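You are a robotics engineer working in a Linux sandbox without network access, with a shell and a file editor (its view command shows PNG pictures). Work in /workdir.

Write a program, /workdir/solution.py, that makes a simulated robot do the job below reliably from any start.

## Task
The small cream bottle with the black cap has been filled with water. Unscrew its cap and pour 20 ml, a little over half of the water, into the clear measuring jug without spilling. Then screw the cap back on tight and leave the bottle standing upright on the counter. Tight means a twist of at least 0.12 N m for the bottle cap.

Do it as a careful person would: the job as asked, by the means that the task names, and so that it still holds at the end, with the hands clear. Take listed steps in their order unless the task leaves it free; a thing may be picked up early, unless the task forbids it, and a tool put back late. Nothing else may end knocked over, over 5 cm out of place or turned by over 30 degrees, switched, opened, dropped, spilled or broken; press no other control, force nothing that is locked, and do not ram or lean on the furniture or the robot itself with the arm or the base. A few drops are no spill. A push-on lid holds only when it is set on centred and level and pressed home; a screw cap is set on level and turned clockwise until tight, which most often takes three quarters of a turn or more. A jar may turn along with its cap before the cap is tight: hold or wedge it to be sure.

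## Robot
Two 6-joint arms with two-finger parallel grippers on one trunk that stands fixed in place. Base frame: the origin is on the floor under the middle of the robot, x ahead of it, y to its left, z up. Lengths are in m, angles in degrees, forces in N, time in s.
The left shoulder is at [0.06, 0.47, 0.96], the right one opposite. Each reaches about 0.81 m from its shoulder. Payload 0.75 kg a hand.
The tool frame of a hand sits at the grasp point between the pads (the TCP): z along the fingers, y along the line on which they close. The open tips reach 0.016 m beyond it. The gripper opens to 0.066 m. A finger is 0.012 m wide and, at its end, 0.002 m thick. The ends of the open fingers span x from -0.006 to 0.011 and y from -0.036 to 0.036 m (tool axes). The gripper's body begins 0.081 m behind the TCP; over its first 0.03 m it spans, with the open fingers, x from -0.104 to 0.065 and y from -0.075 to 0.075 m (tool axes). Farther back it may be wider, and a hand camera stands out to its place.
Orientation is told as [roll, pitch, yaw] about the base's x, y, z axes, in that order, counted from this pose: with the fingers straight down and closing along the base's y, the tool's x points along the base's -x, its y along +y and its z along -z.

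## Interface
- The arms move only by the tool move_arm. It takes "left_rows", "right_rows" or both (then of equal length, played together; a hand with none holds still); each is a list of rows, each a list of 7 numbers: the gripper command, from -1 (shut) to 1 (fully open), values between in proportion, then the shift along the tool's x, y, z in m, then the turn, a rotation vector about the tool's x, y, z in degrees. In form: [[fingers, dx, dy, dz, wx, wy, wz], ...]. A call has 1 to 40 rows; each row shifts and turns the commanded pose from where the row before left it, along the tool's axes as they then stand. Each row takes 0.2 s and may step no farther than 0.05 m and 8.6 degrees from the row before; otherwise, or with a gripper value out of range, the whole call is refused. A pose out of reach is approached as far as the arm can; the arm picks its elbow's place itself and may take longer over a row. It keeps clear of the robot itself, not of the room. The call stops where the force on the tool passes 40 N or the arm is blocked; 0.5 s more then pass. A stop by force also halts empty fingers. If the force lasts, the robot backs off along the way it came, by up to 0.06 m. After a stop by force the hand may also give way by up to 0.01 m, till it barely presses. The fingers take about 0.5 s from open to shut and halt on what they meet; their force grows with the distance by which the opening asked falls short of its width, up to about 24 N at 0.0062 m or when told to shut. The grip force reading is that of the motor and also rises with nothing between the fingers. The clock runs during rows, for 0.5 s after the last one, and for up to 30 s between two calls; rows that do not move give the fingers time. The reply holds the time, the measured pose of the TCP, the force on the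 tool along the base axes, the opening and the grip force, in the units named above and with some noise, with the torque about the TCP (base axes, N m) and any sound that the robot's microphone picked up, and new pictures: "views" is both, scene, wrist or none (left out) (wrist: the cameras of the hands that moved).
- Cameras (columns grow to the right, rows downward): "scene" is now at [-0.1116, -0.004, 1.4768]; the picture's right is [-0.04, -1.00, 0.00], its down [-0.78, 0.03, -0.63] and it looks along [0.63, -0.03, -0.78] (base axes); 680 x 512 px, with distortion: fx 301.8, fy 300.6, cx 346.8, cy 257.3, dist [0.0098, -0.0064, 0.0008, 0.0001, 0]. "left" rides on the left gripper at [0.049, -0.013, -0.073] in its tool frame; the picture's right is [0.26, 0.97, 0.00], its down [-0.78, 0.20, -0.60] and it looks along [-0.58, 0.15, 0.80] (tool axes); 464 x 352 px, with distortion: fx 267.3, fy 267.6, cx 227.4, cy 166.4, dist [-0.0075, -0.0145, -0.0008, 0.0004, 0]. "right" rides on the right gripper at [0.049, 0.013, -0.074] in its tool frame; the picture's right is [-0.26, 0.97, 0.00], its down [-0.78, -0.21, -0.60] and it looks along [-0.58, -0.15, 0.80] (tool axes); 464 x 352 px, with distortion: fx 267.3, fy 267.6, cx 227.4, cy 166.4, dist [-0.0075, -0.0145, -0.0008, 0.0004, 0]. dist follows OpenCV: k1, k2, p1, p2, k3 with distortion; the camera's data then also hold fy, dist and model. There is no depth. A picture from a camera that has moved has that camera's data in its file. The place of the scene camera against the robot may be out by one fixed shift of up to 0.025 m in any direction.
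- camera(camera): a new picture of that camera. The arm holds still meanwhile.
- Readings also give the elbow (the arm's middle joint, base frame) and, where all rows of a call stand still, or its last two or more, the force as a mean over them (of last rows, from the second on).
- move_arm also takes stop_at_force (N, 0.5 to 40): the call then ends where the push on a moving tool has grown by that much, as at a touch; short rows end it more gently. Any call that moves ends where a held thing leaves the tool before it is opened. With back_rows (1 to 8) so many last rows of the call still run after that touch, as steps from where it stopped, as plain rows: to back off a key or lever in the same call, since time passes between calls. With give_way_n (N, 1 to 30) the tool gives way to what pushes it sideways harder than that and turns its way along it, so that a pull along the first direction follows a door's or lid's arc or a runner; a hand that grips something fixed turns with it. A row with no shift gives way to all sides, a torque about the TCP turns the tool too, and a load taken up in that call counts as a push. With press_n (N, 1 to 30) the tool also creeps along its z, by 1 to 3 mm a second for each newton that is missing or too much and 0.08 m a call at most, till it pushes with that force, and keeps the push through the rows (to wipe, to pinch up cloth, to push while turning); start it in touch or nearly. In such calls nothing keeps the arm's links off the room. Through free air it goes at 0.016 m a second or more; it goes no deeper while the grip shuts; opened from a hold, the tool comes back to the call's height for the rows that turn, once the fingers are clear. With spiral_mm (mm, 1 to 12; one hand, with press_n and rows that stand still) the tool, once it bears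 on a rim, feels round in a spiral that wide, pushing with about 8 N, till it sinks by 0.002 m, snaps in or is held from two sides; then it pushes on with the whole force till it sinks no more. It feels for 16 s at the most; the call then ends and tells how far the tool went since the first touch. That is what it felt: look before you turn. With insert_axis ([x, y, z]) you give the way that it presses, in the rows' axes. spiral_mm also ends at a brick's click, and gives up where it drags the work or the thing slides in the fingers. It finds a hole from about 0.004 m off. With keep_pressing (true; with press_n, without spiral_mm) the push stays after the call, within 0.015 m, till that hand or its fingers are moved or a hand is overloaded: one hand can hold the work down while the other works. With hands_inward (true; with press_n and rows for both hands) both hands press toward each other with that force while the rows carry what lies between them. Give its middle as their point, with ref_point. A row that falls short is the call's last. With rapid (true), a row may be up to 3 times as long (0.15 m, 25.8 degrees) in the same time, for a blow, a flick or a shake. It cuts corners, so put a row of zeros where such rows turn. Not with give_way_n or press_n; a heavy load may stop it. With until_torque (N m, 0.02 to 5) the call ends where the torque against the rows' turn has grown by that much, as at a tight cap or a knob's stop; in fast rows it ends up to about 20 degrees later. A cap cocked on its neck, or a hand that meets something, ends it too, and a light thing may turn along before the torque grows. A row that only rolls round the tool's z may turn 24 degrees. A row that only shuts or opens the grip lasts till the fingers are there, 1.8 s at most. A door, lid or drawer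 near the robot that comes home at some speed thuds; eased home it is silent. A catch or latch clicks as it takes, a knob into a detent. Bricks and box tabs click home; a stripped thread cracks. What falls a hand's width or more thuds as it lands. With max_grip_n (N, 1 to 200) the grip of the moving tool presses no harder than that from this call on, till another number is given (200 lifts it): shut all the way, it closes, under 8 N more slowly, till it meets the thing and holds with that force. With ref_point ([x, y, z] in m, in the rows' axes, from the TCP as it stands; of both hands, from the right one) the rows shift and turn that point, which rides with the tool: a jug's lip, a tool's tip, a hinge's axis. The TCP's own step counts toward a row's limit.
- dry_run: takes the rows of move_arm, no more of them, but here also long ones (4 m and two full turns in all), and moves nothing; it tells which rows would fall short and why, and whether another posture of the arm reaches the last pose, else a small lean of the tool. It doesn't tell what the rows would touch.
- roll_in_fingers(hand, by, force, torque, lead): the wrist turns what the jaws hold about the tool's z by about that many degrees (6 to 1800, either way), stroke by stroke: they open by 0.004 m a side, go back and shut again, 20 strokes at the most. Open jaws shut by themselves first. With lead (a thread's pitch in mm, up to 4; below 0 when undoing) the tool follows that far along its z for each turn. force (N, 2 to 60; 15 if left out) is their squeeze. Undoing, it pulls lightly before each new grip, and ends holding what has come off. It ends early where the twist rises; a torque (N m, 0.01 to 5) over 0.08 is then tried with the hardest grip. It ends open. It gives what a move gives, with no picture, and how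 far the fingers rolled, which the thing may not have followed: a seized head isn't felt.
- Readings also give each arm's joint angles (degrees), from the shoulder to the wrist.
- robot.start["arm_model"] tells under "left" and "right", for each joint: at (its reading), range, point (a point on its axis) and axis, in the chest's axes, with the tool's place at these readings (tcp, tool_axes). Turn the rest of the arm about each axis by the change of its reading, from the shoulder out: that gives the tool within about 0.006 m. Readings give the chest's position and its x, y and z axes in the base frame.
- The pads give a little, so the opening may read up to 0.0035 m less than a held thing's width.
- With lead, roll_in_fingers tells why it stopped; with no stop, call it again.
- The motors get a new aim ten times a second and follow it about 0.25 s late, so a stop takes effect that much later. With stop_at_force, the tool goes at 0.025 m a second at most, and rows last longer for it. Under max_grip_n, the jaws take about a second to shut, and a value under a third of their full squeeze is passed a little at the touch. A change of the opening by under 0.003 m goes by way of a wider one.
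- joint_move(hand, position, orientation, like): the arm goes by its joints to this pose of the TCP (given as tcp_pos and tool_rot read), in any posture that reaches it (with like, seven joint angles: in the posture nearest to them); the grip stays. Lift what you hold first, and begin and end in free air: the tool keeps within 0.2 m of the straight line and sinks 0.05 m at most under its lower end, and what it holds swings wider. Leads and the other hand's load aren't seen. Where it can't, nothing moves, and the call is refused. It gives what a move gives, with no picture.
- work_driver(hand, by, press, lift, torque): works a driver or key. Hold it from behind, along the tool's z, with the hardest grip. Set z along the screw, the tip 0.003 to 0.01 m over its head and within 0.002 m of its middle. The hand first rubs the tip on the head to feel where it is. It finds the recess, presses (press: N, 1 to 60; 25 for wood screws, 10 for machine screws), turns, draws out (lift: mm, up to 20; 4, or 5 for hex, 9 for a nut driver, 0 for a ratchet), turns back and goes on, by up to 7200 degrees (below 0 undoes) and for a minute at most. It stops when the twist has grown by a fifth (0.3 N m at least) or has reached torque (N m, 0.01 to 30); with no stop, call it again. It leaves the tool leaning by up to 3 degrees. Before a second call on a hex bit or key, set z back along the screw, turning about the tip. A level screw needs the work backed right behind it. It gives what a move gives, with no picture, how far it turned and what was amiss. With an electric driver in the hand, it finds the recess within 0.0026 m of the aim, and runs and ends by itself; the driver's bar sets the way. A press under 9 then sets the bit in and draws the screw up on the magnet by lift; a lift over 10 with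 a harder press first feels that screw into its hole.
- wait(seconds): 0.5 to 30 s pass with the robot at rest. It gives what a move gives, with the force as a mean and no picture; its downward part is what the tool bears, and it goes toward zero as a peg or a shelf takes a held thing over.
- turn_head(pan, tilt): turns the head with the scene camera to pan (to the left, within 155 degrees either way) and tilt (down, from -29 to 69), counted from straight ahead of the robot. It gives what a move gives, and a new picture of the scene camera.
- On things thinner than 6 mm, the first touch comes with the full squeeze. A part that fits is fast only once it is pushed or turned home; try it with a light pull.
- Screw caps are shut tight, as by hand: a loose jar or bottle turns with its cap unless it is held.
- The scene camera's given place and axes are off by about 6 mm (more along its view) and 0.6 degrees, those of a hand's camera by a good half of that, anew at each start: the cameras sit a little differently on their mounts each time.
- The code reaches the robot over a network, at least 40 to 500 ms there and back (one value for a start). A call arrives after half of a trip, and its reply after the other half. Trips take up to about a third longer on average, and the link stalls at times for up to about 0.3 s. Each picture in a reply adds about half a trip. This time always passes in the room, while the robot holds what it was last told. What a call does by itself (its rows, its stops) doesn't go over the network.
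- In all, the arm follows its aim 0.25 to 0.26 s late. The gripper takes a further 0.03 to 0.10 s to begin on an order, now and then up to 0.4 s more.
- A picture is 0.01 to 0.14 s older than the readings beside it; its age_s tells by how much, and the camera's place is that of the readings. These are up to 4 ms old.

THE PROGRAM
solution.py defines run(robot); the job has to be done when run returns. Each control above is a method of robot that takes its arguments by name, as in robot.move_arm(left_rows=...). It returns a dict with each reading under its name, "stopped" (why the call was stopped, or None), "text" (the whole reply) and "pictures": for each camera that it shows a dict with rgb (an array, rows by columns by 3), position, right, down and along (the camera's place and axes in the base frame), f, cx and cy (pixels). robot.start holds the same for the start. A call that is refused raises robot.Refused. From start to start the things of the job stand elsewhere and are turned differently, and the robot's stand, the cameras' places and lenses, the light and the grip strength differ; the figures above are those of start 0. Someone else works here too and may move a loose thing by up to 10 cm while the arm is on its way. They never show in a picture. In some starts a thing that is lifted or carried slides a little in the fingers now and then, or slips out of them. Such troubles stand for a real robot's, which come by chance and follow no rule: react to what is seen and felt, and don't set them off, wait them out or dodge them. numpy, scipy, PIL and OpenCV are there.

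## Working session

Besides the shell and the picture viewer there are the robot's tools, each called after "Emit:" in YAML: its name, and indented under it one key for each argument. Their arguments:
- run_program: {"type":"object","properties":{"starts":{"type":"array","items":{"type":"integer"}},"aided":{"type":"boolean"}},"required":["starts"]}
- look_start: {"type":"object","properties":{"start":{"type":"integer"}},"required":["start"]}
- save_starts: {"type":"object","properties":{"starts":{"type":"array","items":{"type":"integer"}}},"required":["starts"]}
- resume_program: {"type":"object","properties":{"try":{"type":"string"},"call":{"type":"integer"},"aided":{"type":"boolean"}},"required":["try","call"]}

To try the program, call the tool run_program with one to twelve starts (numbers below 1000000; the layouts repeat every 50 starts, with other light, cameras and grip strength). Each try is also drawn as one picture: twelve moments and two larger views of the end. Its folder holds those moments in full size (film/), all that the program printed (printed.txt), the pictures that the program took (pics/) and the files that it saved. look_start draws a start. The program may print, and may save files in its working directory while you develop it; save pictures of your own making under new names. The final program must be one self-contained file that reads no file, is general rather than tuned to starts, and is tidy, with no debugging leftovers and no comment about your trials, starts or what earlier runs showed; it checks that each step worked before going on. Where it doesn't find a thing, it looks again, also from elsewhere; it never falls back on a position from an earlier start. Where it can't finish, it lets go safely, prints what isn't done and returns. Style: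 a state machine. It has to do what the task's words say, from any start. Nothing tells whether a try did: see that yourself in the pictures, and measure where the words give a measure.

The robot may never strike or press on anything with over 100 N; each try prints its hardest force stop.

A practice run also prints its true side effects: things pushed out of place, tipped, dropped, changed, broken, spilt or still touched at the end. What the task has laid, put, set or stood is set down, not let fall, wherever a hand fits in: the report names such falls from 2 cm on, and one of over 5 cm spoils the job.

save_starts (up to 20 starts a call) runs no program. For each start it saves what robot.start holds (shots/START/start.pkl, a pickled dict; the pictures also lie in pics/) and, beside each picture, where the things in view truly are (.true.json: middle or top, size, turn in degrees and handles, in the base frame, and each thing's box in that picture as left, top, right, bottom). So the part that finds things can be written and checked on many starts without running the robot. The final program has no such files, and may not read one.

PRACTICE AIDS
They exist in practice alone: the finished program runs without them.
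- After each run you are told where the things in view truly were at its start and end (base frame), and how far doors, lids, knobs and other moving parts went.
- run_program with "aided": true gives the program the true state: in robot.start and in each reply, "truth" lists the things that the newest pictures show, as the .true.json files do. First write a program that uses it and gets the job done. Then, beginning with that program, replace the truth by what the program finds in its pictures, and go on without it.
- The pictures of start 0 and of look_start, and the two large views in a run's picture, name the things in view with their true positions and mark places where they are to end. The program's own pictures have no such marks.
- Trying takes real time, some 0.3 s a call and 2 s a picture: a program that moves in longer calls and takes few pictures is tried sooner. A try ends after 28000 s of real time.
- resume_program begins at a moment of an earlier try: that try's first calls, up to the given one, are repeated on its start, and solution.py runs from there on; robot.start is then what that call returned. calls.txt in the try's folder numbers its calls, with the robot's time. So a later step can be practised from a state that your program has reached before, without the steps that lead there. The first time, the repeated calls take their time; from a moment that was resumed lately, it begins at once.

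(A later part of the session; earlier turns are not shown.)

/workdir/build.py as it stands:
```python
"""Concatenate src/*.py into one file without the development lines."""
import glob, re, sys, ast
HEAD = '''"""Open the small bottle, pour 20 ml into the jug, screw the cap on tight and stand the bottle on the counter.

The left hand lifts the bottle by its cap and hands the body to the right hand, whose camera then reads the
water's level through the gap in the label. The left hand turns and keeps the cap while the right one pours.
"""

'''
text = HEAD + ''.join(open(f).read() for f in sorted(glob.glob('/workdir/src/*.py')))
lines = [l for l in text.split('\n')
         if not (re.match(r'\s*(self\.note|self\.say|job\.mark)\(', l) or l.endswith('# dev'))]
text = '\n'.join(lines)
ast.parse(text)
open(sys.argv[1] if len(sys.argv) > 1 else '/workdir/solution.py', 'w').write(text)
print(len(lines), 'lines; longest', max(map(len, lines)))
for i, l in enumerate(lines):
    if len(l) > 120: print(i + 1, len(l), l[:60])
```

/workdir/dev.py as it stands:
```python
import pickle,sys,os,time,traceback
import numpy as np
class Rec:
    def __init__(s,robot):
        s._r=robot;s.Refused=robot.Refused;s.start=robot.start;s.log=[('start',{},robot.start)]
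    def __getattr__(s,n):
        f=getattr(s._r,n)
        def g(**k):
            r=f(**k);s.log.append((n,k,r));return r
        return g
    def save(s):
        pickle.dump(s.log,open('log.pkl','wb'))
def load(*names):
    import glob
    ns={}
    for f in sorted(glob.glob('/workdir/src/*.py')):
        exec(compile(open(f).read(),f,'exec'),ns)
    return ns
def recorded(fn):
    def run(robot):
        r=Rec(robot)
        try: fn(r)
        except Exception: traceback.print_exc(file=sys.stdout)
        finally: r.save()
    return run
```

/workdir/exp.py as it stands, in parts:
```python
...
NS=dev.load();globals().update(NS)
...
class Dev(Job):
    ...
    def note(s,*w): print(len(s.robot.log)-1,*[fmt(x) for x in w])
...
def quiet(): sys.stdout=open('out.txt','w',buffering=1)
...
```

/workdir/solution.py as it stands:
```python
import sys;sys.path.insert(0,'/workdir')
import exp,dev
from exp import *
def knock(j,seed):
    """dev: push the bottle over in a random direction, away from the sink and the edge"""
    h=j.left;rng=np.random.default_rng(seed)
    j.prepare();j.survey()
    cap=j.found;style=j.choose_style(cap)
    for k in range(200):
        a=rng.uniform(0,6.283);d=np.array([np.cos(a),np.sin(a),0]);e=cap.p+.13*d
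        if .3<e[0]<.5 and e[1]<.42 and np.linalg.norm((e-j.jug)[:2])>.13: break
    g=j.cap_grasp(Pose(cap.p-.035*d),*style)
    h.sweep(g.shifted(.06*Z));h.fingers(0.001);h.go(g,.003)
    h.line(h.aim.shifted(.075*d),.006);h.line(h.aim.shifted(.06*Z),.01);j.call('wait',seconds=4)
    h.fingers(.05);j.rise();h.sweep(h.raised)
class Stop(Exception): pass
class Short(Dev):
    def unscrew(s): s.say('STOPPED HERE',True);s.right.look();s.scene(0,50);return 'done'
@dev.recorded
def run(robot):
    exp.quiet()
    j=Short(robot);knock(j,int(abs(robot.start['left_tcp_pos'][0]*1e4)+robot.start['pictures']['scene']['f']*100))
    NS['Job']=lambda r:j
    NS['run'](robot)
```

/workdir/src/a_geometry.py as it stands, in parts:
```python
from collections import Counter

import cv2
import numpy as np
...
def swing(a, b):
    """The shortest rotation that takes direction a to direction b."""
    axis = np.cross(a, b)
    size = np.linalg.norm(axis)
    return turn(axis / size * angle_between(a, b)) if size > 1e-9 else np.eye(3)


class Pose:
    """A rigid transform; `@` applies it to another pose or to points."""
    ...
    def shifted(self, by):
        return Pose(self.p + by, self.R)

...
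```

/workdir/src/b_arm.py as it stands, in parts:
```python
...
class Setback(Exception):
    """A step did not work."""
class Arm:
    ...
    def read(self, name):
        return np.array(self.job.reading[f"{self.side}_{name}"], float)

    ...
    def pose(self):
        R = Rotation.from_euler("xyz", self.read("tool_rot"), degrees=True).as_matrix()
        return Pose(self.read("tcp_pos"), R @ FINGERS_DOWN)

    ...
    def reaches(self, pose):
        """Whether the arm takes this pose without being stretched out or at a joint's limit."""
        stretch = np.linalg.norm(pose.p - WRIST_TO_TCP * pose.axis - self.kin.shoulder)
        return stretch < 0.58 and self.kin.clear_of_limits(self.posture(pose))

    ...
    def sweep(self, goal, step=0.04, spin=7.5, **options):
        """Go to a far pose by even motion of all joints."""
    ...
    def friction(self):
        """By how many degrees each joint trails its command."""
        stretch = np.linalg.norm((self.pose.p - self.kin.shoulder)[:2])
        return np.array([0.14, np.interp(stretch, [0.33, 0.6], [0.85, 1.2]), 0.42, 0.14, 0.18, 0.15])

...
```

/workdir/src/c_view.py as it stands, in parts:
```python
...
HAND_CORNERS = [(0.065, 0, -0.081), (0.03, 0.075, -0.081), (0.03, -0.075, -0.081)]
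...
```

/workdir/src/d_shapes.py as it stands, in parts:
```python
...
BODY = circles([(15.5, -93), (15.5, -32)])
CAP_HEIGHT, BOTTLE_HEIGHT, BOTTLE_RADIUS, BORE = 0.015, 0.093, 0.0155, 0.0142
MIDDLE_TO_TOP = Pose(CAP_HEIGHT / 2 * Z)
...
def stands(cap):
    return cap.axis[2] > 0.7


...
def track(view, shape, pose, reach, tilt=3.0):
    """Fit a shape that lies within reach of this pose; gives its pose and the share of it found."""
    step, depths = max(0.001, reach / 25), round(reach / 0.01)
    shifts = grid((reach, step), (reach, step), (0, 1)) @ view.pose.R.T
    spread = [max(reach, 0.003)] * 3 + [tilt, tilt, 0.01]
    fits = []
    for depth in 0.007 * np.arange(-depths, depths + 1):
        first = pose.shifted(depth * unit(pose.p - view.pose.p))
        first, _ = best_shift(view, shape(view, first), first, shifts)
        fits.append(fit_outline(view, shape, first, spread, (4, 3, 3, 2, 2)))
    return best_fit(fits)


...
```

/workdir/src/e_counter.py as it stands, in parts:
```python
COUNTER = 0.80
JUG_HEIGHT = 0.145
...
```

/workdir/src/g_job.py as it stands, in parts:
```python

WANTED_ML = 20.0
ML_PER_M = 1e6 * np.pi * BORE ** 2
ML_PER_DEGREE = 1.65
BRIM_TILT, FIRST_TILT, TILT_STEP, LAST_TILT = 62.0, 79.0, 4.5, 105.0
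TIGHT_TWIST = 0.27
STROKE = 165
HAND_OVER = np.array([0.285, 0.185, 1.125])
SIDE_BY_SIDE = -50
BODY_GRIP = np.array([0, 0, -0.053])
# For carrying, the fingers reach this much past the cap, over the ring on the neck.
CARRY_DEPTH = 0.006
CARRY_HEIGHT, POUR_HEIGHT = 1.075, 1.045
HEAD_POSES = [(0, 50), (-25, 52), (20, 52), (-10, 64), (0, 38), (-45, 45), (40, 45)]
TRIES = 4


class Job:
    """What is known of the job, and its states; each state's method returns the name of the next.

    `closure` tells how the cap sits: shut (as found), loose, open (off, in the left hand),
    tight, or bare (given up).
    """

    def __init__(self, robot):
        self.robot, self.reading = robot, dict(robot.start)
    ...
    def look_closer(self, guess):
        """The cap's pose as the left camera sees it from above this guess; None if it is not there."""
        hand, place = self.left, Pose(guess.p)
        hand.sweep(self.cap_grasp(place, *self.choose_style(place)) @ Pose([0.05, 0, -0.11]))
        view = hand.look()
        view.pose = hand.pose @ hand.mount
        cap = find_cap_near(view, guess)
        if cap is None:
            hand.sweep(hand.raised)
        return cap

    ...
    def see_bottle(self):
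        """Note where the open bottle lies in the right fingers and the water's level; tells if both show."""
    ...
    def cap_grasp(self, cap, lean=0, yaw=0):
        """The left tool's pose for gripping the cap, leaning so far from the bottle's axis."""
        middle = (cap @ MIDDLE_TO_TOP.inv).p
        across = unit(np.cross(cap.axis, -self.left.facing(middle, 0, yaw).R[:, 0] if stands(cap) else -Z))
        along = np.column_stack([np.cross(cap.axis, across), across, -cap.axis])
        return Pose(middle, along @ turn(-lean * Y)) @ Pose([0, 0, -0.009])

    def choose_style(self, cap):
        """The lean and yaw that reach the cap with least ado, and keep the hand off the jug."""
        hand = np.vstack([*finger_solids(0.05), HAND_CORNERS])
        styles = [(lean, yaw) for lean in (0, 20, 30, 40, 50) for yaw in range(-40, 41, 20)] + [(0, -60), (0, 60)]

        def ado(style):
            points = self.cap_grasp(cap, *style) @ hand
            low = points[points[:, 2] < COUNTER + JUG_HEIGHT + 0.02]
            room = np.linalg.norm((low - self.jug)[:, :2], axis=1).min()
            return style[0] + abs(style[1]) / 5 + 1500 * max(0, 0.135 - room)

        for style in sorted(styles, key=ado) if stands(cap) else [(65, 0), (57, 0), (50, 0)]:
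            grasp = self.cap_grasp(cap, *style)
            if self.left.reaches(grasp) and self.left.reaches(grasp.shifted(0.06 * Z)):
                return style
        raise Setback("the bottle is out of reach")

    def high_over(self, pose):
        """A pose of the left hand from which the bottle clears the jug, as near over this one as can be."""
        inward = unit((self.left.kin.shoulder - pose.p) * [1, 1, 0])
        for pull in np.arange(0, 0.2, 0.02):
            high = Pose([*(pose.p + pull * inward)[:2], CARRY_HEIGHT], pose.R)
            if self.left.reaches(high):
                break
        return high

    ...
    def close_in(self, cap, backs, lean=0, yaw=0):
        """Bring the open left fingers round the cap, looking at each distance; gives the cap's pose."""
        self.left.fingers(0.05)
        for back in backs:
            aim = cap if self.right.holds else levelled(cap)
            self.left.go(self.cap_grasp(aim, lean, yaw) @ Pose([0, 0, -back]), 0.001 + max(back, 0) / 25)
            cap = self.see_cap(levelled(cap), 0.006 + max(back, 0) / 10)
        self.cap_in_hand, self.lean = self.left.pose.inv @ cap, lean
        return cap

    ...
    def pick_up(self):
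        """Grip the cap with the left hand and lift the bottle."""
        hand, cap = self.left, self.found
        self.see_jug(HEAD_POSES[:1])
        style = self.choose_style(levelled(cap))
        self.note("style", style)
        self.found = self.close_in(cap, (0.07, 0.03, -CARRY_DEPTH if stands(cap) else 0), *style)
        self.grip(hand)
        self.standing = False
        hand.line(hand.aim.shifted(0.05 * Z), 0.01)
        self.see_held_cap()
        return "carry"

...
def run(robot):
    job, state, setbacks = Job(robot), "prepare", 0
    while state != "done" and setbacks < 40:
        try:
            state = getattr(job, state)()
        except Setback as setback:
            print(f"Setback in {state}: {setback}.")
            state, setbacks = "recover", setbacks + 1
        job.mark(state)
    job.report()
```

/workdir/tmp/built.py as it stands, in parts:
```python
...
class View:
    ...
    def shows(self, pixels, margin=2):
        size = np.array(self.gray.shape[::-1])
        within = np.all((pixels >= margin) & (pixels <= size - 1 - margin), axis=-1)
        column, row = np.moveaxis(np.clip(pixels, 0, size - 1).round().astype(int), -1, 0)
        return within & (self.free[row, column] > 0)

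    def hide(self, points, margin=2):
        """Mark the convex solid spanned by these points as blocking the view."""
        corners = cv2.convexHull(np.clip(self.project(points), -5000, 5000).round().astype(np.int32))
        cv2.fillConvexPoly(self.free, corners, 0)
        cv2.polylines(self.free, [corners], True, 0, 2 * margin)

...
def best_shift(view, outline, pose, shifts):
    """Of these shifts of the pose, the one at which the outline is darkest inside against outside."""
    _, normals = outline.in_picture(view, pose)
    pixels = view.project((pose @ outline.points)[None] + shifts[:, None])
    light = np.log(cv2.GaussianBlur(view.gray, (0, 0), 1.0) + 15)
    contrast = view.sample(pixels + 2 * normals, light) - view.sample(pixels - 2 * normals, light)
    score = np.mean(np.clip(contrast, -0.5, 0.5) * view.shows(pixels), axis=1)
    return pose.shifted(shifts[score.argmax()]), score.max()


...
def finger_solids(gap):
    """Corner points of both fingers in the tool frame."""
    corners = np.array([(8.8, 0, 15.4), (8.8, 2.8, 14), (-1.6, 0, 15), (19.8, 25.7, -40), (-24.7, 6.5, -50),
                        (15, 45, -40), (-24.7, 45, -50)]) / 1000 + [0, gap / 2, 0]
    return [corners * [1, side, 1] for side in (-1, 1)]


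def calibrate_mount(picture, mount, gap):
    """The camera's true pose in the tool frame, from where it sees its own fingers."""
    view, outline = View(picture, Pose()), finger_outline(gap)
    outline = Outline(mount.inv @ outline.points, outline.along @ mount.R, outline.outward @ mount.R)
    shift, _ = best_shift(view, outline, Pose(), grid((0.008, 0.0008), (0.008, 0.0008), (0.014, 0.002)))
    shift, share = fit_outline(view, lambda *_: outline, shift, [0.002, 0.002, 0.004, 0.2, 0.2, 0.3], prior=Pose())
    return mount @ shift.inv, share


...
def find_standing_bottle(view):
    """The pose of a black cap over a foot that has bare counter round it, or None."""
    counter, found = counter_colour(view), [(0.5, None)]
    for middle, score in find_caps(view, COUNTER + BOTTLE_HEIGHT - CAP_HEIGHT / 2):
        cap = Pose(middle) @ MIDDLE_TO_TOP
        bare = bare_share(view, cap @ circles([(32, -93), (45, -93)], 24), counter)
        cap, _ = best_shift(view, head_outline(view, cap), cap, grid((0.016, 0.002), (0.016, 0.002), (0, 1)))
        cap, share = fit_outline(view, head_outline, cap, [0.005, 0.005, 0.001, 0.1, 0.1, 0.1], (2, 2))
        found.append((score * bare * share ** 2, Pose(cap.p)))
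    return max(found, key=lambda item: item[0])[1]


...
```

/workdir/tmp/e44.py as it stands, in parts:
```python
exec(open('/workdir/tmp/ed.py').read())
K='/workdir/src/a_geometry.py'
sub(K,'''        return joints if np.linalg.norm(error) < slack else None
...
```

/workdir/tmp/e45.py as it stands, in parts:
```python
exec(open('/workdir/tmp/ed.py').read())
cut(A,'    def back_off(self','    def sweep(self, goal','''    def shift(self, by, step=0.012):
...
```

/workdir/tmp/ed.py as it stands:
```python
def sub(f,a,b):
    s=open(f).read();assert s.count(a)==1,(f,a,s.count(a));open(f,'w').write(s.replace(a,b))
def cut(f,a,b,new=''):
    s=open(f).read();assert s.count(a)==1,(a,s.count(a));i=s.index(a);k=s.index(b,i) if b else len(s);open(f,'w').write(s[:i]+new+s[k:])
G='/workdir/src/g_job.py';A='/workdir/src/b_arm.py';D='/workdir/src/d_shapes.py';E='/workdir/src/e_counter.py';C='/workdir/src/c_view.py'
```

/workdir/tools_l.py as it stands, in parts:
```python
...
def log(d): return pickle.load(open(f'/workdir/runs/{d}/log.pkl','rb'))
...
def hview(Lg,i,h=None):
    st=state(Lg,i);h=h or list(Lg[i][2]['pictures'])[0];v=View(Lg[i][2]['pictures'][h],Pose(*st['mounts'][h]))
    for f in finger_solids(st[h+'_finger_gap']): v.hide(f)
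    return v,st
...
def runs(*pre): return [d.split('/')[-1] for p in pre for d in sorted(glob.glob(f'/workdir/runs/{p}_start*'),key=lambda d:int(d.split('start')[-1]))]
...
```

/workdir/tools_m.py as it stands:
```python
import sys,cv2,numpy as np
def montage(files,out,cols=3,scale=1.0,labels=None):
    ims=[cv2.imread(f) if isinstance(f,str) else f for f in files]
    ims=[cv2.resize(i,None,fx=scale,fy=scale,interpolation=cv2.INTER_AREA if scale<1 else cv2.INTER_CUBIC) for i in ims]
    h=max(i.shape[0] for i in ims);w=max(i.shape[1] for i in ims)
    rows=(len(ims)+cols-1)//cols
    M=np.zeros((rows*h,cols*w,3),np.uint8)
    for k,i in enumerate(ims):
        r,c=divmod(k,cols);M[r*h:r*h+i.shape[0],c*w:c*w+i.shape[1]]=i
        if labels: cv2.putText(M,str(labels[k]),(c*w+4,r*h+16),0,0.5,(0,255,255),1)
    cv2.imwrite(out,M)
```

```bash
cd /workdir; grep -v WORDS runs/045_start102/out.txt | sed -n '/^71 style/,$p' | head -48 | cut -c1-130; cat > tmp/rg.py <<'EOF'
from tools_l import *
import re
for d in runs('022','028','035','038','044','045'):
    T=open(f'runs/{d}/out.txt').read().split('\n')
    for i,l in enumerate(T):
        if '== regrip' in l:
            n=[x for x in T[i+1:i+3] if ' cap ' in x];print(d,[x.split('style')[1] for x in T if 'style' in x][-1],n[:1]);break
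EOF
./py tmp/rg.py
```

```text
71 style (65 0)
76 cap [-3.7 -1.7 79.3][-0.943 0.053 -0.328] 0.6444
80 cap [-7.6 2.4 30.4][-0.910 -0.016 -0.413] 0.6889
87 cap [-7.2 1.8 4.5][-0.899 -0.011 -0.438] 0.6444
88 gap 0.0226
90 cap [-7.0 0.0 4.7][-0.898 -0.033 -0.438] 0.9615
90 == carry t 194.4 ([0.352 0.289 0.856] 92 -160)
94 cap [-7.1 0.1 5.0][-0.898 -0.025 -0.439] 1
94 == hand_over t 205.1 ([0.280 0.182 1.082] 8 -167)
98 side [-64.4 34.4 115.2][-0.995 0.098 -0.030] 0.9091
102 side [-55.6 -4.2 85.5][-1.000 0.020 -0.017] 0.9744
106 side [-53.1 0.2 47.7][-1.000 -0.015 -0.002] 0.8919
111 gap 0.0265
114 == regrip t 245.7 ([0.279 0.182 1.078] 6 -166)
119 cap [-7.1 -1.8 31.4][-0.030 -0.023 -0.999] 0.1889
Setback in regrip: the cap is not where it should be.
119 == recover t 255.3 ([0.279 0.182 1.078] 6 -166)
121 recover False True t 259.7 ([0.279 0.182 1.078] 6 -166)
124 == regrip t 265.4 ([0.279 0.182 1.078] 6 -166)
130 cap [-6.1 -2.6 28.6][-0.031 -0.021 -0.999] 0.2222
Setback in regrip: the cap is not where it should be.
130 == recover t 273.7 ([0.279 0.182 1.078] 6 -166)
132 recover False True t 278.2 ([0.278 0.182 1.078] 6 -166)
135 == regrip t 284.2 ([0.278 0.182 1.078] 6 -166)
140 cap [-11.3 -1.3 42.8][-0.022 -0.018 -1.000] 0.2111
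Setback in regrip: the cap is not where it should be.
140 == recover t 290.9 ([0.278 0.182 1.078] 6 -166)
142 recover False True t 295.4 ([0.278 0.182 1.078] 6 -166)
145 == regrip t 301.4 ([0.278 0.182 1.078] 6 -166)
150 cap [-9.5 -1.6 41.1][-0.023 -0.019 -1.000] 0.2222
Setback in regrip: the cap is not where it should be.
150 == recover t 308.1 ([0.278 0.182 1.078] 6 -166)
152 recover False True t 312.5 ([0.278 0.182 1.078] 6 -166)
155 == regrip t 318.3 ([0.278 0.182 1.078] 6 -166)
160 cap [-5.2 -3.0 27.0][-0.042 -0.016 -0.999] 0.2
Setback in regrip: the cap is not where it should be.
160 == recover t 325.0 ([0.278 0.182 1.078] 6 -166)
162 recover False True t 329.5 ([0.278 0.182 1.078] 6 -166)
165 == take_back t 335.2 ([0.278 0.182 1.078] 6 -166)
171 cap [4.7 -9.9 20.2][-0.039 -0.050 -0.998] 0.7556
175 cap [-0.075 2.211 1.864][0.003 0.007 -1.000] 0.7778
178 cap [0.3 0.5 -5.7][0.020 -0.015 -1.000] 0.7556
179 gap 0.0222
184 cap [-0.2 0.1 -5.5][0.019 -0.011 -1.000] 1
184 == put_down t 371.0 ([0.278 0.181 1.079] 6 -166)
185 jug [0.400 -0.155 0.800] -0.02938
186 spot [0.375 0.240 0.895]
203 down [5.3 -1.3 -5.8] [-3.4 -4.3 -4.1 -4.5 -3.6 -4.5 -3.3 -3.5 -4.4 -1.3 -0.2]
022_start20  (20 0) ['60 cap [-2.8 3.2 48.3][-0.045 -0.011 -0.999] 0.7778']
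022_start24  (20 -20) ['56 cap [-3.9 -1.9 50.1][0.005 0.026 -1.000] 0.6778']
028_start28  (20 0) ['55 cap [-4.2 0.6 50.0][-0.024 0.013 -1.000] 0.7778']
028_start53  (30 -40) ['59 cap [-2.0 -2.8 53.2][-0.023 0.055 -0.998] 0.7']
028_start55  (30 0) ['56 cap [-0.9 -8.0 49.8][-0.047 0.049 -0.998] 0.7778']
028_start61  (20 0) ['57 cap [3.8 0.7 39.9][-0.070 -0.027 -0.997] 0.7556']
028_start62  (20 0) ['63 cap [-1.1 0.0 42.9][-0.029 -0.008 -1.000] 0.7556']
035_start53  (30 -40) ['62 cap [-4.5 -1.2 46.0][0.004 -0.019 -1.000] 0.7556']
035_start55  (30 0) ['59 cap [-0.1 -3.8 42.8][-0.026 0.023 -0.999] 0.7444']
035_start70  (20 0) ['64 cap [-1.0 3.3 46.7][-0.052 0.009 -0.999] 0.7667']
038_start74  (20 0) ['62 cap [-4.7 -5.9 50.6][-0.018 0.041 -0.999] 0.7444']
038_start78  (20 0) ['60 cap [-4.0 -1.4 50.1][-0.030 -0.006 -1.000] 0.7889']
044_start100  (65 0) ['150 cap [5.3 5.3 33.5][-0.012 -0.015 -1.000] 0.1667']
044_start101  (65 0) []
044_start102  (65 0) []
044_start103  (65 0) ['77 cap [-11.1 -7.0 44.3][-0.038 0.029 -0.999] 0.7889']
044_start104  (65 0) ['84 cap [-8.7 -1.3 47.8][-0.013 0.063 -0.998] 0.7333']
044_start106  (65 0) ['77 cap [2.9 6.6 47.1][-0.008 -0.019 -1.000] 0.8444']
045_start100  (65 0) ['78 cap [-2.0 -6.6 36.6][-0.038 0.051 -0.998] 0.7556']
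045_start101  (65 0) ['81 cap [2.8 -10.2 37.4][-0.029 0.044 -0.999] 0.6667']
045_start102  (65 0) ['119 cap [-7.1 -1.8 31.4][-0.030 -0.023 -0.999] 0.1889']
045_start103  (65 0) ['79 cap [-8.6 -7.4 41.4][-0.007 0.007 -1.000] 0.7667']
045_start104  (65 0) ['86 cap [-9.3 -7.3 47.0][-0.008 -0.061 -0.998] 0.8889']
045_start106  (65 0) ['82 cap [2.2 4.6 45.1][-0.017 -0.000 -1.000] 0.8444']
045_start109  (65 0) ['109 cap [-3.2 2.8 50.3][-0.025 0.024 -0.999] 0.7444']
```

```bash
cd /workdir; cat > tmp/wide.py <<'EOF'
from tools_l import *
import re,time
worst=[];T=[]
for d in runs('038','045'):
    L=log(d)
    for l in open(f'runs/{d}/out.txt'):
        m=re.match(r'(\d+) cap \[([^\]]*)\]\[([^\]]*)\] (\S+)',l)
        if not m: continue
        p=np.array(m.group(2).split(),float)/1000;ax=np.array(m.group(3).split(),float);i=int(m.group(1));sh=float(m.group(4))
        if p[2]<.012 or p[2]>.06: continue
        v,st=hview(L,i,'left')
        for f in finger_solids(st['left_finger_gap']): v.hide(f)
        rng=np.random.default_rng(i);off=rng.uniform(-1,1,3)*[.011,.011,.006]*(sh>.42)
        t=time.time();q,s=track(v,head_outline,Pose(p+off,swing(Z,ax)),min(.02,.006+.4*p[2]));T.append(time.time()-t)
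        worst.append((round(1000*np.linalg.norm(q.p-p),1),d[:3]+d[9:],i,sh,round(s,2),(1000*p).round(0).tolist(),(1000*(q.p-p)).round(0).tolist()))
print(len(worst),np.mean(T),np.max(T))
for w in sorted(worst)[::-1][:16]: print(w)
EOF
./py tmp/wide.py
```

```text
92 0.2841433183006618 0.5161521434783936
(np.float64(14.7), '045102', 160, 0.2, np.float64(0.82), [-5.0, -3.0, 27.0], [0.0, -9.0, 11.0])
(np.float64(14.2), '045102', 119, 0.1889, np.float64(0.88), [-7.0, -2.0, 31.0], [2.0, -11.0, 9.0])
(np.float64(13.8), '045102', 130, 0.2222, np.float64(0.83), [-6.0, -3.0, 29.0], [2.0, -10.0, 10.0])
(np.float64(13.4), '045102', 140, 0.2111, np.float64(0.86), [-11.0, -1.0, 43.0], [6.0, -12.0, -2.0])
(np.float64(12.8), '045102', 150, 0.2222, np.float64(0.87), [-10.0, -2.0, 41.0], [5.0, -12.0, -1.0])
(np.float64(1.2), '03850', 69, 0.7778, np.float64(0.83), [-1.0, -0.0, 16.0], [-1.0, 0.0, 1.0])
(np.float64(1.0), '03877', 67, 0.8, np.float64(0.8), [0.0, 2.0, 32.0], [-1.0, 0.0, 1.0])
(np.float64(0.9), '03872', 67, 0.7889, np.float64(0.8), [-0.0, 2.0, 32.0], [-1.0, 0.0, 1.0])
(np.float64(0.8), '045106', 41, 0.7, np.float64(0.57), [-4.0, -0.0, 38.0], [-0.0, -0.0, -1.0])
(np.float64(0.8), '03851', 71, 0.8222, np.float64(0.82), [-2.0, 1.0, 16.0], [-0.0, 0.0, 1.0])
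(np.float64(0.7), '045109', 109, 0.7444, np.float64(0.72), [-3.0, 3.0, 50.0], [-0.0, 0.0, 1.0])
(np.float64(0.7), '045101', 84, 0.7111, np.float64(0.71), [-0.0, 2.0, 22.0], [-0.0, 0.0, 1.0])
(np.float64(0.6), '045104', 86, 0.8889, np.float64(0.91), [-9.0, -7.0, 47.0], [-0.0, -0.0, 1.0])
(np.float64(0.6), '045102', 208, 0.9889, np.float64(0.99), [-6.0, 2.0, 40.0], [-0.0, 0.0, 0.0])
(np.float64(0.6), '03879', 253, 0.7778, np.float64(0.82), [-1.0, 2.0, 22.0], [-0.0, 0.0, 0.0])
(np.float64(0.6), '03873', 67, 0.8222, np.float64(0.82), [-0.0, 3.0, 35.0], [-0.0, 0.0, 0.0])
```

```bash
cd /workdir; cat > tmp/e46.py <<'EOF'
exec(open('/workdir/tmp/ed.py').read())
sub(G,'0.006 + max(back, 0) / 10)','np.clip(0.006 + 0.4 * back, 0.006, 0.02))')
cut(G,'    def choose_style(self','    def high_over','''    def choose_style(self, cap):
        """The lean and yaw that reach the cap with least ado and keep the hand off the jug, or None."""
        hand = np.vstack([*finger_solids(0.05), HAND_CORNERS])

        def room(style):
            points = self.cap_grasp(cap, *style) @ hand
            low = points[points[:, 2] < COUNTER + JUG_HEIGHT + 0.02]
            return np.linalg.norm((low - self.jug)[:, :2], axis=1).min()

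        if stands(cap):
            styles = [(0, -60), (0, 60), *product((0, 20, 30, 40, 50), (0, -20, 20, -40, 40))]
            styles.sort(key=lambda style: style[0] + abs(style[1]) / 5 + 1500 * max(0, 0.135 - room(style)))
        else:
            styles = [style for style in ((65, 0), (57, 0), (50, 0)) if room(style) > 0.11]
        for style in styles:
            grasp = self.cap_grasp(cap, *style)
            if self.left.reaches(grasp) and self.left.reaches(grasp.shifted(0.06 * Z)):
                return style
        return None

''')
sub(G,'''        hand, place = self.left, Pose(guess.p)
        hand.sweep(self.cap_grasp(place, *self.choose_style(place)) @ Pose([0.05, 0, -0.11]))
''','''        hand, style = self.left, self.choose_style(Pose(guess.p))
        if style is None:
            return None
        hand.sweep(self.cap_grasp(Pose(guess.p), *style) @ Pose([0.05, 0, -0.11]))
''')
sub(G,'''        self.note("style", style)
''','''        self.note("style", style)
        if style is None:
            raise Setback("the bottle is out of reach")
''')
sub('/workdir/src/a_geometry.py','from collections import Counter\n','from collections import Counter\nfrom itertools import product\n')
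EOF
./py tmp/e46.py
cat > spill.py <<'EOF'
import sys;sys.path.insert(0,'/workdir')
import exp,dev
from exp import *
class S(Dev):
    def go_to_jug(s):
        n=Dev.go_to_jug(s);s.hand_error=np.array([s.jug[0]-.44,-.16,0]);return n
    def come_back(s):
        s.right.sweep(s.hold,.025);s.see_bottle();print('final',s.full,s.level,ML_PER_M*(s.full-s.level),s.poured);return 'done'
@dev.recorded
def run(robot):
    exp.quiet()
    NS['Job']=S
    NS['run'](robot)
EOF
cp spill.py solution.py
```

```text
(no output)
```

Emit:
run_program:
  starts: [52,76,79,51,50,77]
  aided: true

```text
start 52: the program ran to its end; ended at 277 s after 139 calls; force stops 0; side effects: spilled 19 ml or g; gel is still touched; gel/cap is still touched; something was spilt; picture: runs/046_start52/film.png
truly, at the start (base frame, m): shower gel bottle middle [0.311, 0.356, 0.845], turned -132.0 degrees; measuring jug middle [0.398, -0.151, 0.872], turned 75.0 degrees; bottle cap middle [0.311, 0.356, 0.886], turned -132.0 degrees
truly, at the end (base frame, m): shower gel bottle middle [0.288, 0.173, 1.089], turned 145.0 degrees; measuring jug middle [0.398, -0.151, 0.872], turned 75.0 degrees; bottle cap middle [0.257, 0.386, 1.157], turned 1.0 degrees

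start 76: the program ran to its end; ended at 256 s after 126 calls; force stops 0; side effects: spilled 20 ml or g; gel is still touched; gel/cap is still touched; something was spilt; picture: runs/046_start76/film.png
truly, at the start (base frame, m): shower gel bottle middle [0.318, 0.28, 0.845], turned -17.0 degrees; measuring jug middle [0.407, -0.216, 0.872], turned -61.0 degrees; bottle cap middle [0.318, 0.28, 0.886], turned -17.0 degrees
truly, at the end (base frame, m): shower gel bottle middle [0.29, 0.188, 1.09], turned 161.0 degrees; measuring jug middle [0.407, -0.216, 0.872], turned -61.0 degrees; bottle cap middle [0.25, 0.39, 1.158], turned -6.0 degrees

start 79: the program ran to its end; ended at 241 s after 122 calls; force stops 0; side effects: spilled 19 ml or g; gel is still touched; gel/cap is still touched; something was spilt; picture: runs/046_start79/film.png
truly, at the start (base frame, m): shower gel bottle middle [0.446, 0.226, 0.845], turned -101.0 degrees; measuring jug middle [0.363, -0.162, 0.872], turned -107.0 degrees; bottle cap middle [0.446, 0.226, 0.886], turned -101.0 degrees
truly, at the end (base frame, m): shower gel bottle middle [0.289, 0.177, 1.086], turned 156.0 degrees; measuring jug middle [0.363, -0.162, 0.872], turned -107.0 degrees; bottle cap middle [0.254, 0.384, 1.157], turned -10.0 degrees
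truly, parts that move: towel ring turns from 0 (shut) to 100 (open) degrees: 0 at the start, 0 to 0 on the way, 0 at the end

start 51: the program ran to its end; ended at 267 s after 129 calls; force stops 0; side effects: spilled 20 ml or g; gel is still touched; gel/cap is still touched; something was spilt; picture: runs/046_start51/film.png
truly, at the start (base frame, m): shower gel bottle middle [0.475, 0.162, 0.845], turned -165.0 degrees; measuring jug middle [0.378, -0.26, 0.872], turned 55.0 degrees; bottle cap middle [0.475, 0.162, 0.886], turned -165.0 degrees
truly, at the end (base frame, m): shower gel bottle middle [0.281, 0.174, 1.093], turned 164.0 degrees; measuring jug middle [0.378, -0.26, 0.872], turned 55.0 degrees; bottle cap middle [0.253, 0.383, 1.157], turned -1.0 degrees
truly, parts that move: basin stopper slides from 0 (shut) to 13 (open) mm: 13 at the start, 13 to 13 on the way, 13 at the end

start 50: the program ran to its end; ended at 312 s after 129 calls; force stops 0; side effects: spilled 20 ml or g; gel is still touched; gel/cap is still touched; something was spilt; picture: runs/046_start50/film.png
truly, at the start (base frame, m): shower gel bottle middle [0.241, 0.228, 0.845], turned 97.0 degrees; measuring jug middle [0.298, -0.219, 0.872], turned 107.0 degrees; bottle cap middle [0.241, 0.228, 0.886], turned 97.0 degrees
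truly, at the end (base frame, m): shower gel bottle middle [0.287, 0.174, 1.093], turned 144.0 degrees; measuring jug middle [0.298, -0.219, 0.872], turned 107.0 degrees; bottle cap middle [0.253, 0.383, 1.156], turned -23.0 degrees
truly, parts that move: towel ring turns from 0 (shut) to 100 (open) degrees: 0 at the start, 0 to 0 on the way, 0 at the end

start 77: the program ran to its end; ended at 287 s after 141 calls; force stops 0; side effects: spilled 20 ml or g; gel is still touched; gel/cap is still touched; something was spilt; picture: runs/046_start77/film.png
truly, at the start (base frame, m): shower gel bottle middle [0.504, 0.249, 0.845], turned 142.0 degrees; measuring jug middle [0.419, -0.157, 0.872], turned 24.0 degrees; bottle cap middle [0.504, 0.249, 0.886], turned 142.0 degrees
truly, at the end (base frame, m): shower gel bottle middle [0.282, 0.175, 1.095], turned 154.0 degrees; measuring jug middle [0.419, -0.157, 0.872], turned 24.0 degrees; bottle cap middle [0.25, 0.38, 1.158], turned -11.0 degrees
truly, parts that move: towel ring turns from 0 (shut) to 100 (open) degrees: 0 at the start, 0 to 0 on the way, 0 at the end
```

```bash
cd /workdir; grep "final\|Setb\|Error" runs/046*/out.txt
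```

```text
runs/046_start50/out.txt:final 0.05979999999999977 0.0265999999999995 21.03122865663906 20.651146211037183
runs/046_start51/out.txt:final 0.06039999999999979 0.0277999999999997 20.651146211037034 20.651146211037066
runs/046_start52/out.txt:final 0.060999999999999804 0.029999999999999367 19.637593022765504 20.01767546836744
runs/046_start76/out.txt:final 0.05979999999999977 0.027000000000000024 20.77784035957079 20.01767546836701
runs/046_start77/out.txt:final 0.06019999999999978 0.027999999999998776 20.397757913969677 20.144369616901773
runs/046_start79/out.txt:final 0.06059999999999979 0.027599999999999653 20.90453450810501 19.890981319833294
```

```bash
cd /workdir; cat > tmp/e47.py <<'EOF'
exec(open('/workdir/tmp/ed.py').read())
sub(D,'0.0155, 0.0142','0.0155, 0.014')
sub(G,'ML_PER_DEGREE = 1.65','ML_PER_DEGREE = 1.6')
sub(C,'''    score = np.mean(np.clip(contrast, -0.5, 0.5) * view.shows(pixels), axis=1)
    return pose.shifted(shifts[score.argmax()]), score.max()''','''    score = np.sum(np.clip(contrast, -0.5, 0.5) * view.shows(pixels), axis=1)
    return pose.shifted(shifts[score.argmax()])''')
sub(C,'shift, _ = best_shift','shift = best_shift')
sub(D,'first, _ = best_shift','first = best_shift')
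sub(E,'cap, _ = best_shift','cap = best_shift')
cut(G,'WANTED_ML = 20.0','class Job:','''WANTED_ML = 20.0
ML_PER_M = 1e6 * np.pi * BORE ** 2
# Tilts of the right hand in degrees, and about how much more runs out for each further degree.
BRIM_TILT, FIRST_TILT, TILT_STEP, LAST_TILT = 62.0, 79.0, 4.5, 105.0
ML_PER_DEGREE = 1.6
# The twist to reach in N m: what is asked, with a margin for the reading's noise and friction.
TIGHT_TWIST = 0.12 + 0.15
# The left wrist rolls this many degrees to either side.
STROKE = 165
# Where the cap is held for both hands, the left hand's yaw there, and where the right one grips.
HAND_OVER = np.array([0.285, 0.185, 1.125])
SIDE_BY_SIDE = -50
BODY_GRIP = np.array([0, 0, -0.053])
# For carrying, the left fingers reach this much past the cap, over the ring on the neck.
CARRY_DEPTH = 0.006
CARRY_HEIGHT, POUR_HEIGHT = COUNTER + 0.275, COUNTER + 0.245
HEAD_POSES = [(0, 50), (-25, 52), (20, 52), (-10, 64), (0, 38), (-45, 45), (40, 45)]
TRIES, MOST_SETBACKS = 4, 40


''')
sub(G,'setbacks < 40','setbacks < MOST_SETBACKS')
EOF
./py tmp/e47.py; ./py build.py solution.py; python -m pyflakes solution.py 2>&1 | head; sed -n '/^WANTED_ML/,$p' solution.py | sed -n '1,290p'
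```

```text
1407 lines; longest 120
python3.13: No module named pyflakes
WANTED_ML = 20.0
ML_PER_M = 1e6 * np.pi * BORE ** 2
# Tilts of the right hand in degrees, and about how much more runs out for each further degree.
BRIM_TILT, FIRST_TILT, TILT_STEP, LAST_TILT = 62.0, 79.0, 4.5, 105.0
ML_PER_DEGREE = 1.6
# The twist to reach in N m: what is asked, with a margin for the reading's noise and friction.
TIGHT_TWIST = 0.12 + 0.15
# The left wrist rolls this many degrees to either side.
STROKE = 165
# Where the cap is held for both hands, the left hand's yaw there, and where the right one grips.
HAND_OVER = np.array([0.285, 0.185, 1.125])
SIDE_BY_SIDE = -50
BODY_GRIP = np.array([0, 0, -0.053])
# For carrying, the left fingers reach this much past the cap, over the ring on the neck.
CARRY_DEPTH = 0.006
CARRY_HEIGHT, POUR_HEIGHT = COUNTER + 0.275, COUNTER + 0.245
HEAD_POSES = [(0, 50), (-25, 52), (20, 52), (-10, 64), (0, 38), (-45, 45), (40, 45)]
TRIES, MOST_SETBACKS = 4, 40


class Job:
    """What is known of the job, and its states; each state's method returns the name of the next.

    `closure` tells how the cap sits: shut (as found), loose, open (off, in the left hand),
    tight, or bare (given up).
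    """

    def __init__(self, robot):
        self.robot, self.reading = robot, dict(robot.start)
        self.left, self.right = Arm(self, "left"), Arm(self, "right")
        self.closure, self.standing, self.pour_done = "shut", True, False
        self.tries = Counter()
        # Where the jug's foot is and where the cap was found, and errors in seeing and reaching them.
        self.jug = self.found = None
        self.head_error, self.hand_error = 0.0, np.zeros(3)
        # The cap's pose in each tool's frame, and the left tool's lean from the bottle's axis.
        self.cap_in_hand = self.bottle_in_hand = self.lean = None
        # The poses of the cap, and of the left and right tools, when the bottle is opened.
        self.cap = self.seat = self.hold = self.held_at = None
        # The water's level at first and now, and what has been poured.
        self.full, self.level, self.poured = None, 0.061, 0.0
        # The deepest tilt so far, and how much deeper the next one is to be.
        self.tilt, self.deeper = FIRST_TILT - TILT_STEP, TILT_STEP

    def call(self, name, **arguments):
        try:
            reply = getattr(self.robot, name)(**arguments)
        except self.robot.Refused as refusal:
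            raise Setback(f"{name} was refused: {refusal}") from refusal
        self.reading.update(reply)
        return reply

    # Looking

    def scene(self, pan, tilt):
        view = View(self.call("turn_head", pan=pan, tilt=tilt)["pictures"]["scene"])
        view.pose = view.pose.shifted(self.head_error * Z)
        return view

    def see_jug(self, head_poses):
        """Look for the jug; the known size of its foot also tells the head camera's true height."""
        for pan, tilt in head_poses:
            view = self.scene(pan, tilt)
            found = find_jug(view, self.jug)
            if found:
                foot = view.pose.p + (found[0] - view.pose.p) * JUG_FOOT / found[1]
                self.head_error += COUNTER - foot[2]
                self.jug = np.r_[foot[:2], COUNTER]
                return True
        return False

    def see_cap(self, cap, reach, least=0.42, pivots=(0,)):
        """Where the left camera sees the cap on the bottle, given where it should be."""
        view, tool = self.left.look(), self.left.pose
        cap, shape = tool.inv @ cap, ring_outline if self.closure == "bare" else head_outline
        pose, share = best_fit(track(view, shape, Pose(cap.p, turn(-pivot * Y) @ cap.R), reach) for pivot in pivots)
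        if share < least:
            raise Setback("the cap is not where it should be")
        return tool @ pose

    def look_closer(self, guess):
        """The cap's pose as the left camera sees it from above this guess; None if it is not there."""
        hand, style = self.left, self.choose_style(Pose(guess.p))
        if style is None:
            return None
        hand.sweep(self.cap_grasp(Pose(guess.p), *style) @ Pose([0.05, 0, -0.11]))
        view = hand.look()
        view.pose = hand.pose @ hand.mount
        cap = find_cap_near(view, guess)
        if cap is None:
            hand.sweep(hand.raised)
        return cap

    def see_held_cap(self):
        """Note where the cap lies in the left fingers, in which it may slide, or pivot if they lean."""
        tool, pivots = self.left.pose, (0, 20, 40) if self.lean else (0,)
        if not self.left.holds:
            raise Setback("the cap has slipped from the fingers")
        self.cap_in_hand = tool.inv @ self.see_cap(tool @ self.cap_in_hand, 0.006, 0.3, pivots)
        if self.lean:
            self.lean = angle_between(self.cap_in_hand.axis, -Z)

    def see_neck(self, neck, reach):
        """Where the left camera sees the open bottle, as the pose that its cap has when shut."""
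        view, tool = self.left.look(), self.left.pose
        if (self.cap_in_hand.inv @ tool.inv @ neck).p[2] < -0.015:
            self.cap_in_hand = track(view, cap_outline, self.cap_in_hand, reach / 3, 1.0)[0]
        view.hide(self.cap_in_hand @ CAP)
        pose, share = track(view, ring_outline, tool.inv @ neck, reach, 0.3)
        if share < 0.4:
            raise Setback("the bottle's neck is not where it should be")
        return tool @ pose

    def see_bottle(self):
        """Note where the open bottle lies in the right fingers and the water's level; tells if both show."""
        view = self.right.look()
        bounds = (0.054, 0.064) if self.full is None else (0.013, min(0.064, self.level + 0.004))
        for reach in (0.012, 0.002):
            pose, share = fit_open_bottle(view, self.bottle_in_hand.p, self.level, reach)
            if share > 0.5:
                self.bottle_in_hand = pose
            level, clearness = find_level(view, self.bottle_in_hand, *bounds)
            if clearness > CLEAR_LEVEL:
                self.level = level
        if share > 0.5 and clearness > CLEAR_LEVEL:
            self.full = self.full or self.level
            return True
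        return False

    def look_about(self, look, failure):
        """Repeat a look till it works, with the bottle in other places where glare or the arm spoils it."""
        if look():
            return
        over_jug = self.pouring_pose().p
        for aside in ((0, 0, 0.02), (0.03, 0.1, 0.02), (0, 0, 0.12), (0.03, -0.1, 0.02), self.hold.p - over_jug):
            pose = self.right.facing(over_jug + aside, 90)
            if self.right.reaches(pose):
                self.right.sweep(pose, 0.025)
                if look():
                    return
        raise Setback(failure)

    # Choosing poses

    def cap_grasp(self, cap, lean=0, yaw=0):
        """The left tool's pose for gripping the cap, leaning so far from the bottle's axis."""
        middle = (cap @ MIDDLE_TO_TOP.inv).p
        across = unit(np.cross(cap.axis, -self.left.facing(middle, 0, yaw).R[:, 0] if stands(cap) else -Z))
        along = np.column_stack([np.cross(cap.axis, across), across, -cap.axis])
        return Pose(middle, along @ turn(-lean * Y)) @ Pose([0, 0, -0.009])

    def choose_style(self, cap):
        """The lean and yaw that reach the cap with least ado and keep the hand off the jug, or None."""
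        hand = np.vstack([*finger_solids(0.05), HAND_CORNERS])

        def room(style):
            points = self.cap_grasp(cap, *style) @ hand
            low = points[points[:, 2] < COUNTER + JUG_HEIGHT + 0.02]
            return np.linalg.norm((low - self.jug)[:, :2], axis=1).min()

        if stands(cap):
            styles = [(0, -60), (0, 60), *product((0, 20, 30, 40, 50), (0, -20, 20, -40, 40))]
            styles.sort(key=lambda style: style[0] + abs(style[1]) / 5 + 1500 * max(0, 0.135 - room(style)))
        else:
            styles = [style for style in ((65, 0), (57, 0), (50, 0)) if room(style) > 0.11]
        for style in styles:
            grasp = self.cap_grasp(cap, *style)
            if self.left.reaches(grasp) and self.left.reaches(grasp.shifted(0.06 * Z)):
                return style
        return None

    def high_over(self, pose):
        """A pose of the left hand from which the bottle clears the jug, as near over this one as can be."""
        inward = unit((self.left.kin.shoulder - pose.p) * [1, 1, 0])
        for pull in np.arange(0, 0.2, 0.02):
            high = Pose([*(pose.p + pull * inward)[:2], CARRY_HEIGHT], pose.R)
            if self.left.reaches(high):
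                break
        return high

    def pouring_pose(self):
        """The right tool's pose, still upright, from which the tipped mouth comes over the jug's middle."""
        mouth = np.r_[(self.jug - self.hand_error)[:2], POUR_HEIGHT]
        tipped = turn(-90 * Z) @ self.bottle_in_hand.p * [0, 1, 1]
        for yaw in (0, 20, -20, 40, -40):
            pose = self.right.facing(mouth, 90, yaw)
            for _ in range(3):
                pose = self.right.facing(mouth - pose.R @ tipped, 90, yaw)
            if self.right.reaches(pose) and self.right.posture(pose)[2] < 168:
                return pose
        raise Setback("the jug is out of reach")

    def choose_spot(self):
        """A bare place on the counter, clear of the jug, as near as can be to where the bottle was found."""
        self.see_jug(HEAD_POSES[:2])
        view = self.scene(*HEAD_POSES[0])
        counter = counter_colour(view)

        def drawback(foot):
            bare = bare_share(view, foot + circles([(10, 0), (30, 0), (50, 0)], 16), counter)
            crowded = max(0, 0.2 - np.linalg.norm(foot - self.jug))
            return np.linalg.norm((foot - self.found.p)[:2]) + (1 - bare) + 5 * crowded

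        for foot in sorted(grid((0.12, 0.015), (0.16, 0.02), (0, 1)) + [0.39, 0.18, COUNTER], key=drawback):
            if self.left.reaches(self.cap_grasp(Pose(foot + (BOTTLE_HEIGHT + 0.08) * Z), self.lean)):
                return foot
        raise Setback("there is no place for the bottle")

    # Motions that several states share

    def close_in(self, cap, backs, lean=0, yaw=0):
        """Bring the open left fingers round the cap, looking at each distance; gives the cap's pose."""
        self.left.fingers(0.05)
        for back in backs:
            aim = cap if self.right.holds else levelled(cap)
            self.left.go(self.cap_grasp(aim, lean, yaw) @ Pose([0, 0, -back]), 0.001 + max(back, 0) / 25)
            cap = self.see_cap(levelled(cap), np.clip(0.006 + 0.4 * back, 0.006, 0.02))
        self.cap_in_hand, self.lean = self.left.pose.inv @ cap, lean
        return cap

    def centre_on_cap(self, *backs):
        self.left.roll_to(0)
        self.cap = self.close_in(levelled(self.cap), backs)

    def grip(self, arm):
        arm.fingers(0)
        if not 0.016 < arm.gap < (0.027 if arm is self.left else 0.034):
            arm.fingers(0.05)
            raise Setback(f"the {arm.side} hand missed its grip")

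    def let_go(self, arm, back=0.0):
        arm.rest()
        arm.fingers(0.05 if arm is self.left else 0.066)
        if back:
            arm.back_off(back)

    def rise(self):
        """Take the left hand up from the counter."""
        if self.left.pose.p[2] < CARRY_HEIGHT - 0.03:
            self.left.sweep(self.high_over(self.left.pose), 0.025)

    def lower(self, height):
        """Lower what the left hand holds, of this height, on a bare spot till the counter bears it."""
        hand, grasp = self.left, self.cap_grasp(Pose(self.choose_spot() + height * Z), self.lean)
        hand.sweep(self.high_over(grasp), 0.025)
        hand.sweep(grasp.shifted(0.07 * Z), 0.02)
        hand.go(grasp.shifted(0.045 * Z), 0.003, 0.01)
        hand.line(hand.aim.shifted(-0.02 * Z), 0.005)
        heights, pushes = [np.inf, hand.pose.p[2]], []
        for _ in range(16):
            hand.line(hand.aim.shifted(-0.004 * Z), 0.002)
            heights.append(hand.pose.p[2])
            pushes.append(hand.read("ft_force")[2])
            if heights[-3] - heights[-1] < 0.0025 or pushes[-1] > np.median(pushes) + 12:
                return
        raise Setback("the counter was not felt")

    def tip(self, tilt):
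        """Tip the bottle and right it at once: a short gush doses more evenly than a stream left to run dry."""
        right = self.right
        right.roll_to(-BRIM_TILT, 6)
        down = np.linspace(0, tilt - BRIM_TILT, int((tilt - BRIM_TILT) / 2) + 2)[1:]
        angles = [*down, down[-1], *np.arange(down[-1] - 3, 0, -4), 0]
        right.play([right.aim @ Pose(R=turn(-angle * Z)) for angle in angles])
        right.roll_to(0, 6)
        self.call("wait", seconds=1.5)

    def twist_after(self, by):
        """Roll the left hand on clockwise; gives the twist that it then exerts."""
        self.left.roll_to(self.left.twist + by, 4)
        return -self.left.read("torque") @ self.left.pose.axis

    # States

    def prepare(self):
        """Raise both hands and calibrate their cameras."""
        for arm in (self.left, self.right):
            arm.jump(arm.raised)
            arm.calibrate()
        self.right.jump(self.right.parking)
        self.right.calibrate()
        return "survey"

    def survey(self):
        """Find the jug and the bottle, which may have fallen over."""
        if not self.see_jug(HEAD_POSES):
            raise Setback("the jug was not found")
        for pan, tilt in HEAD_POSES:
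            view = self.scene(pan, tilt)
            for guess in (find_standing_bottle(view), find_fallen_bottle(view)):
```

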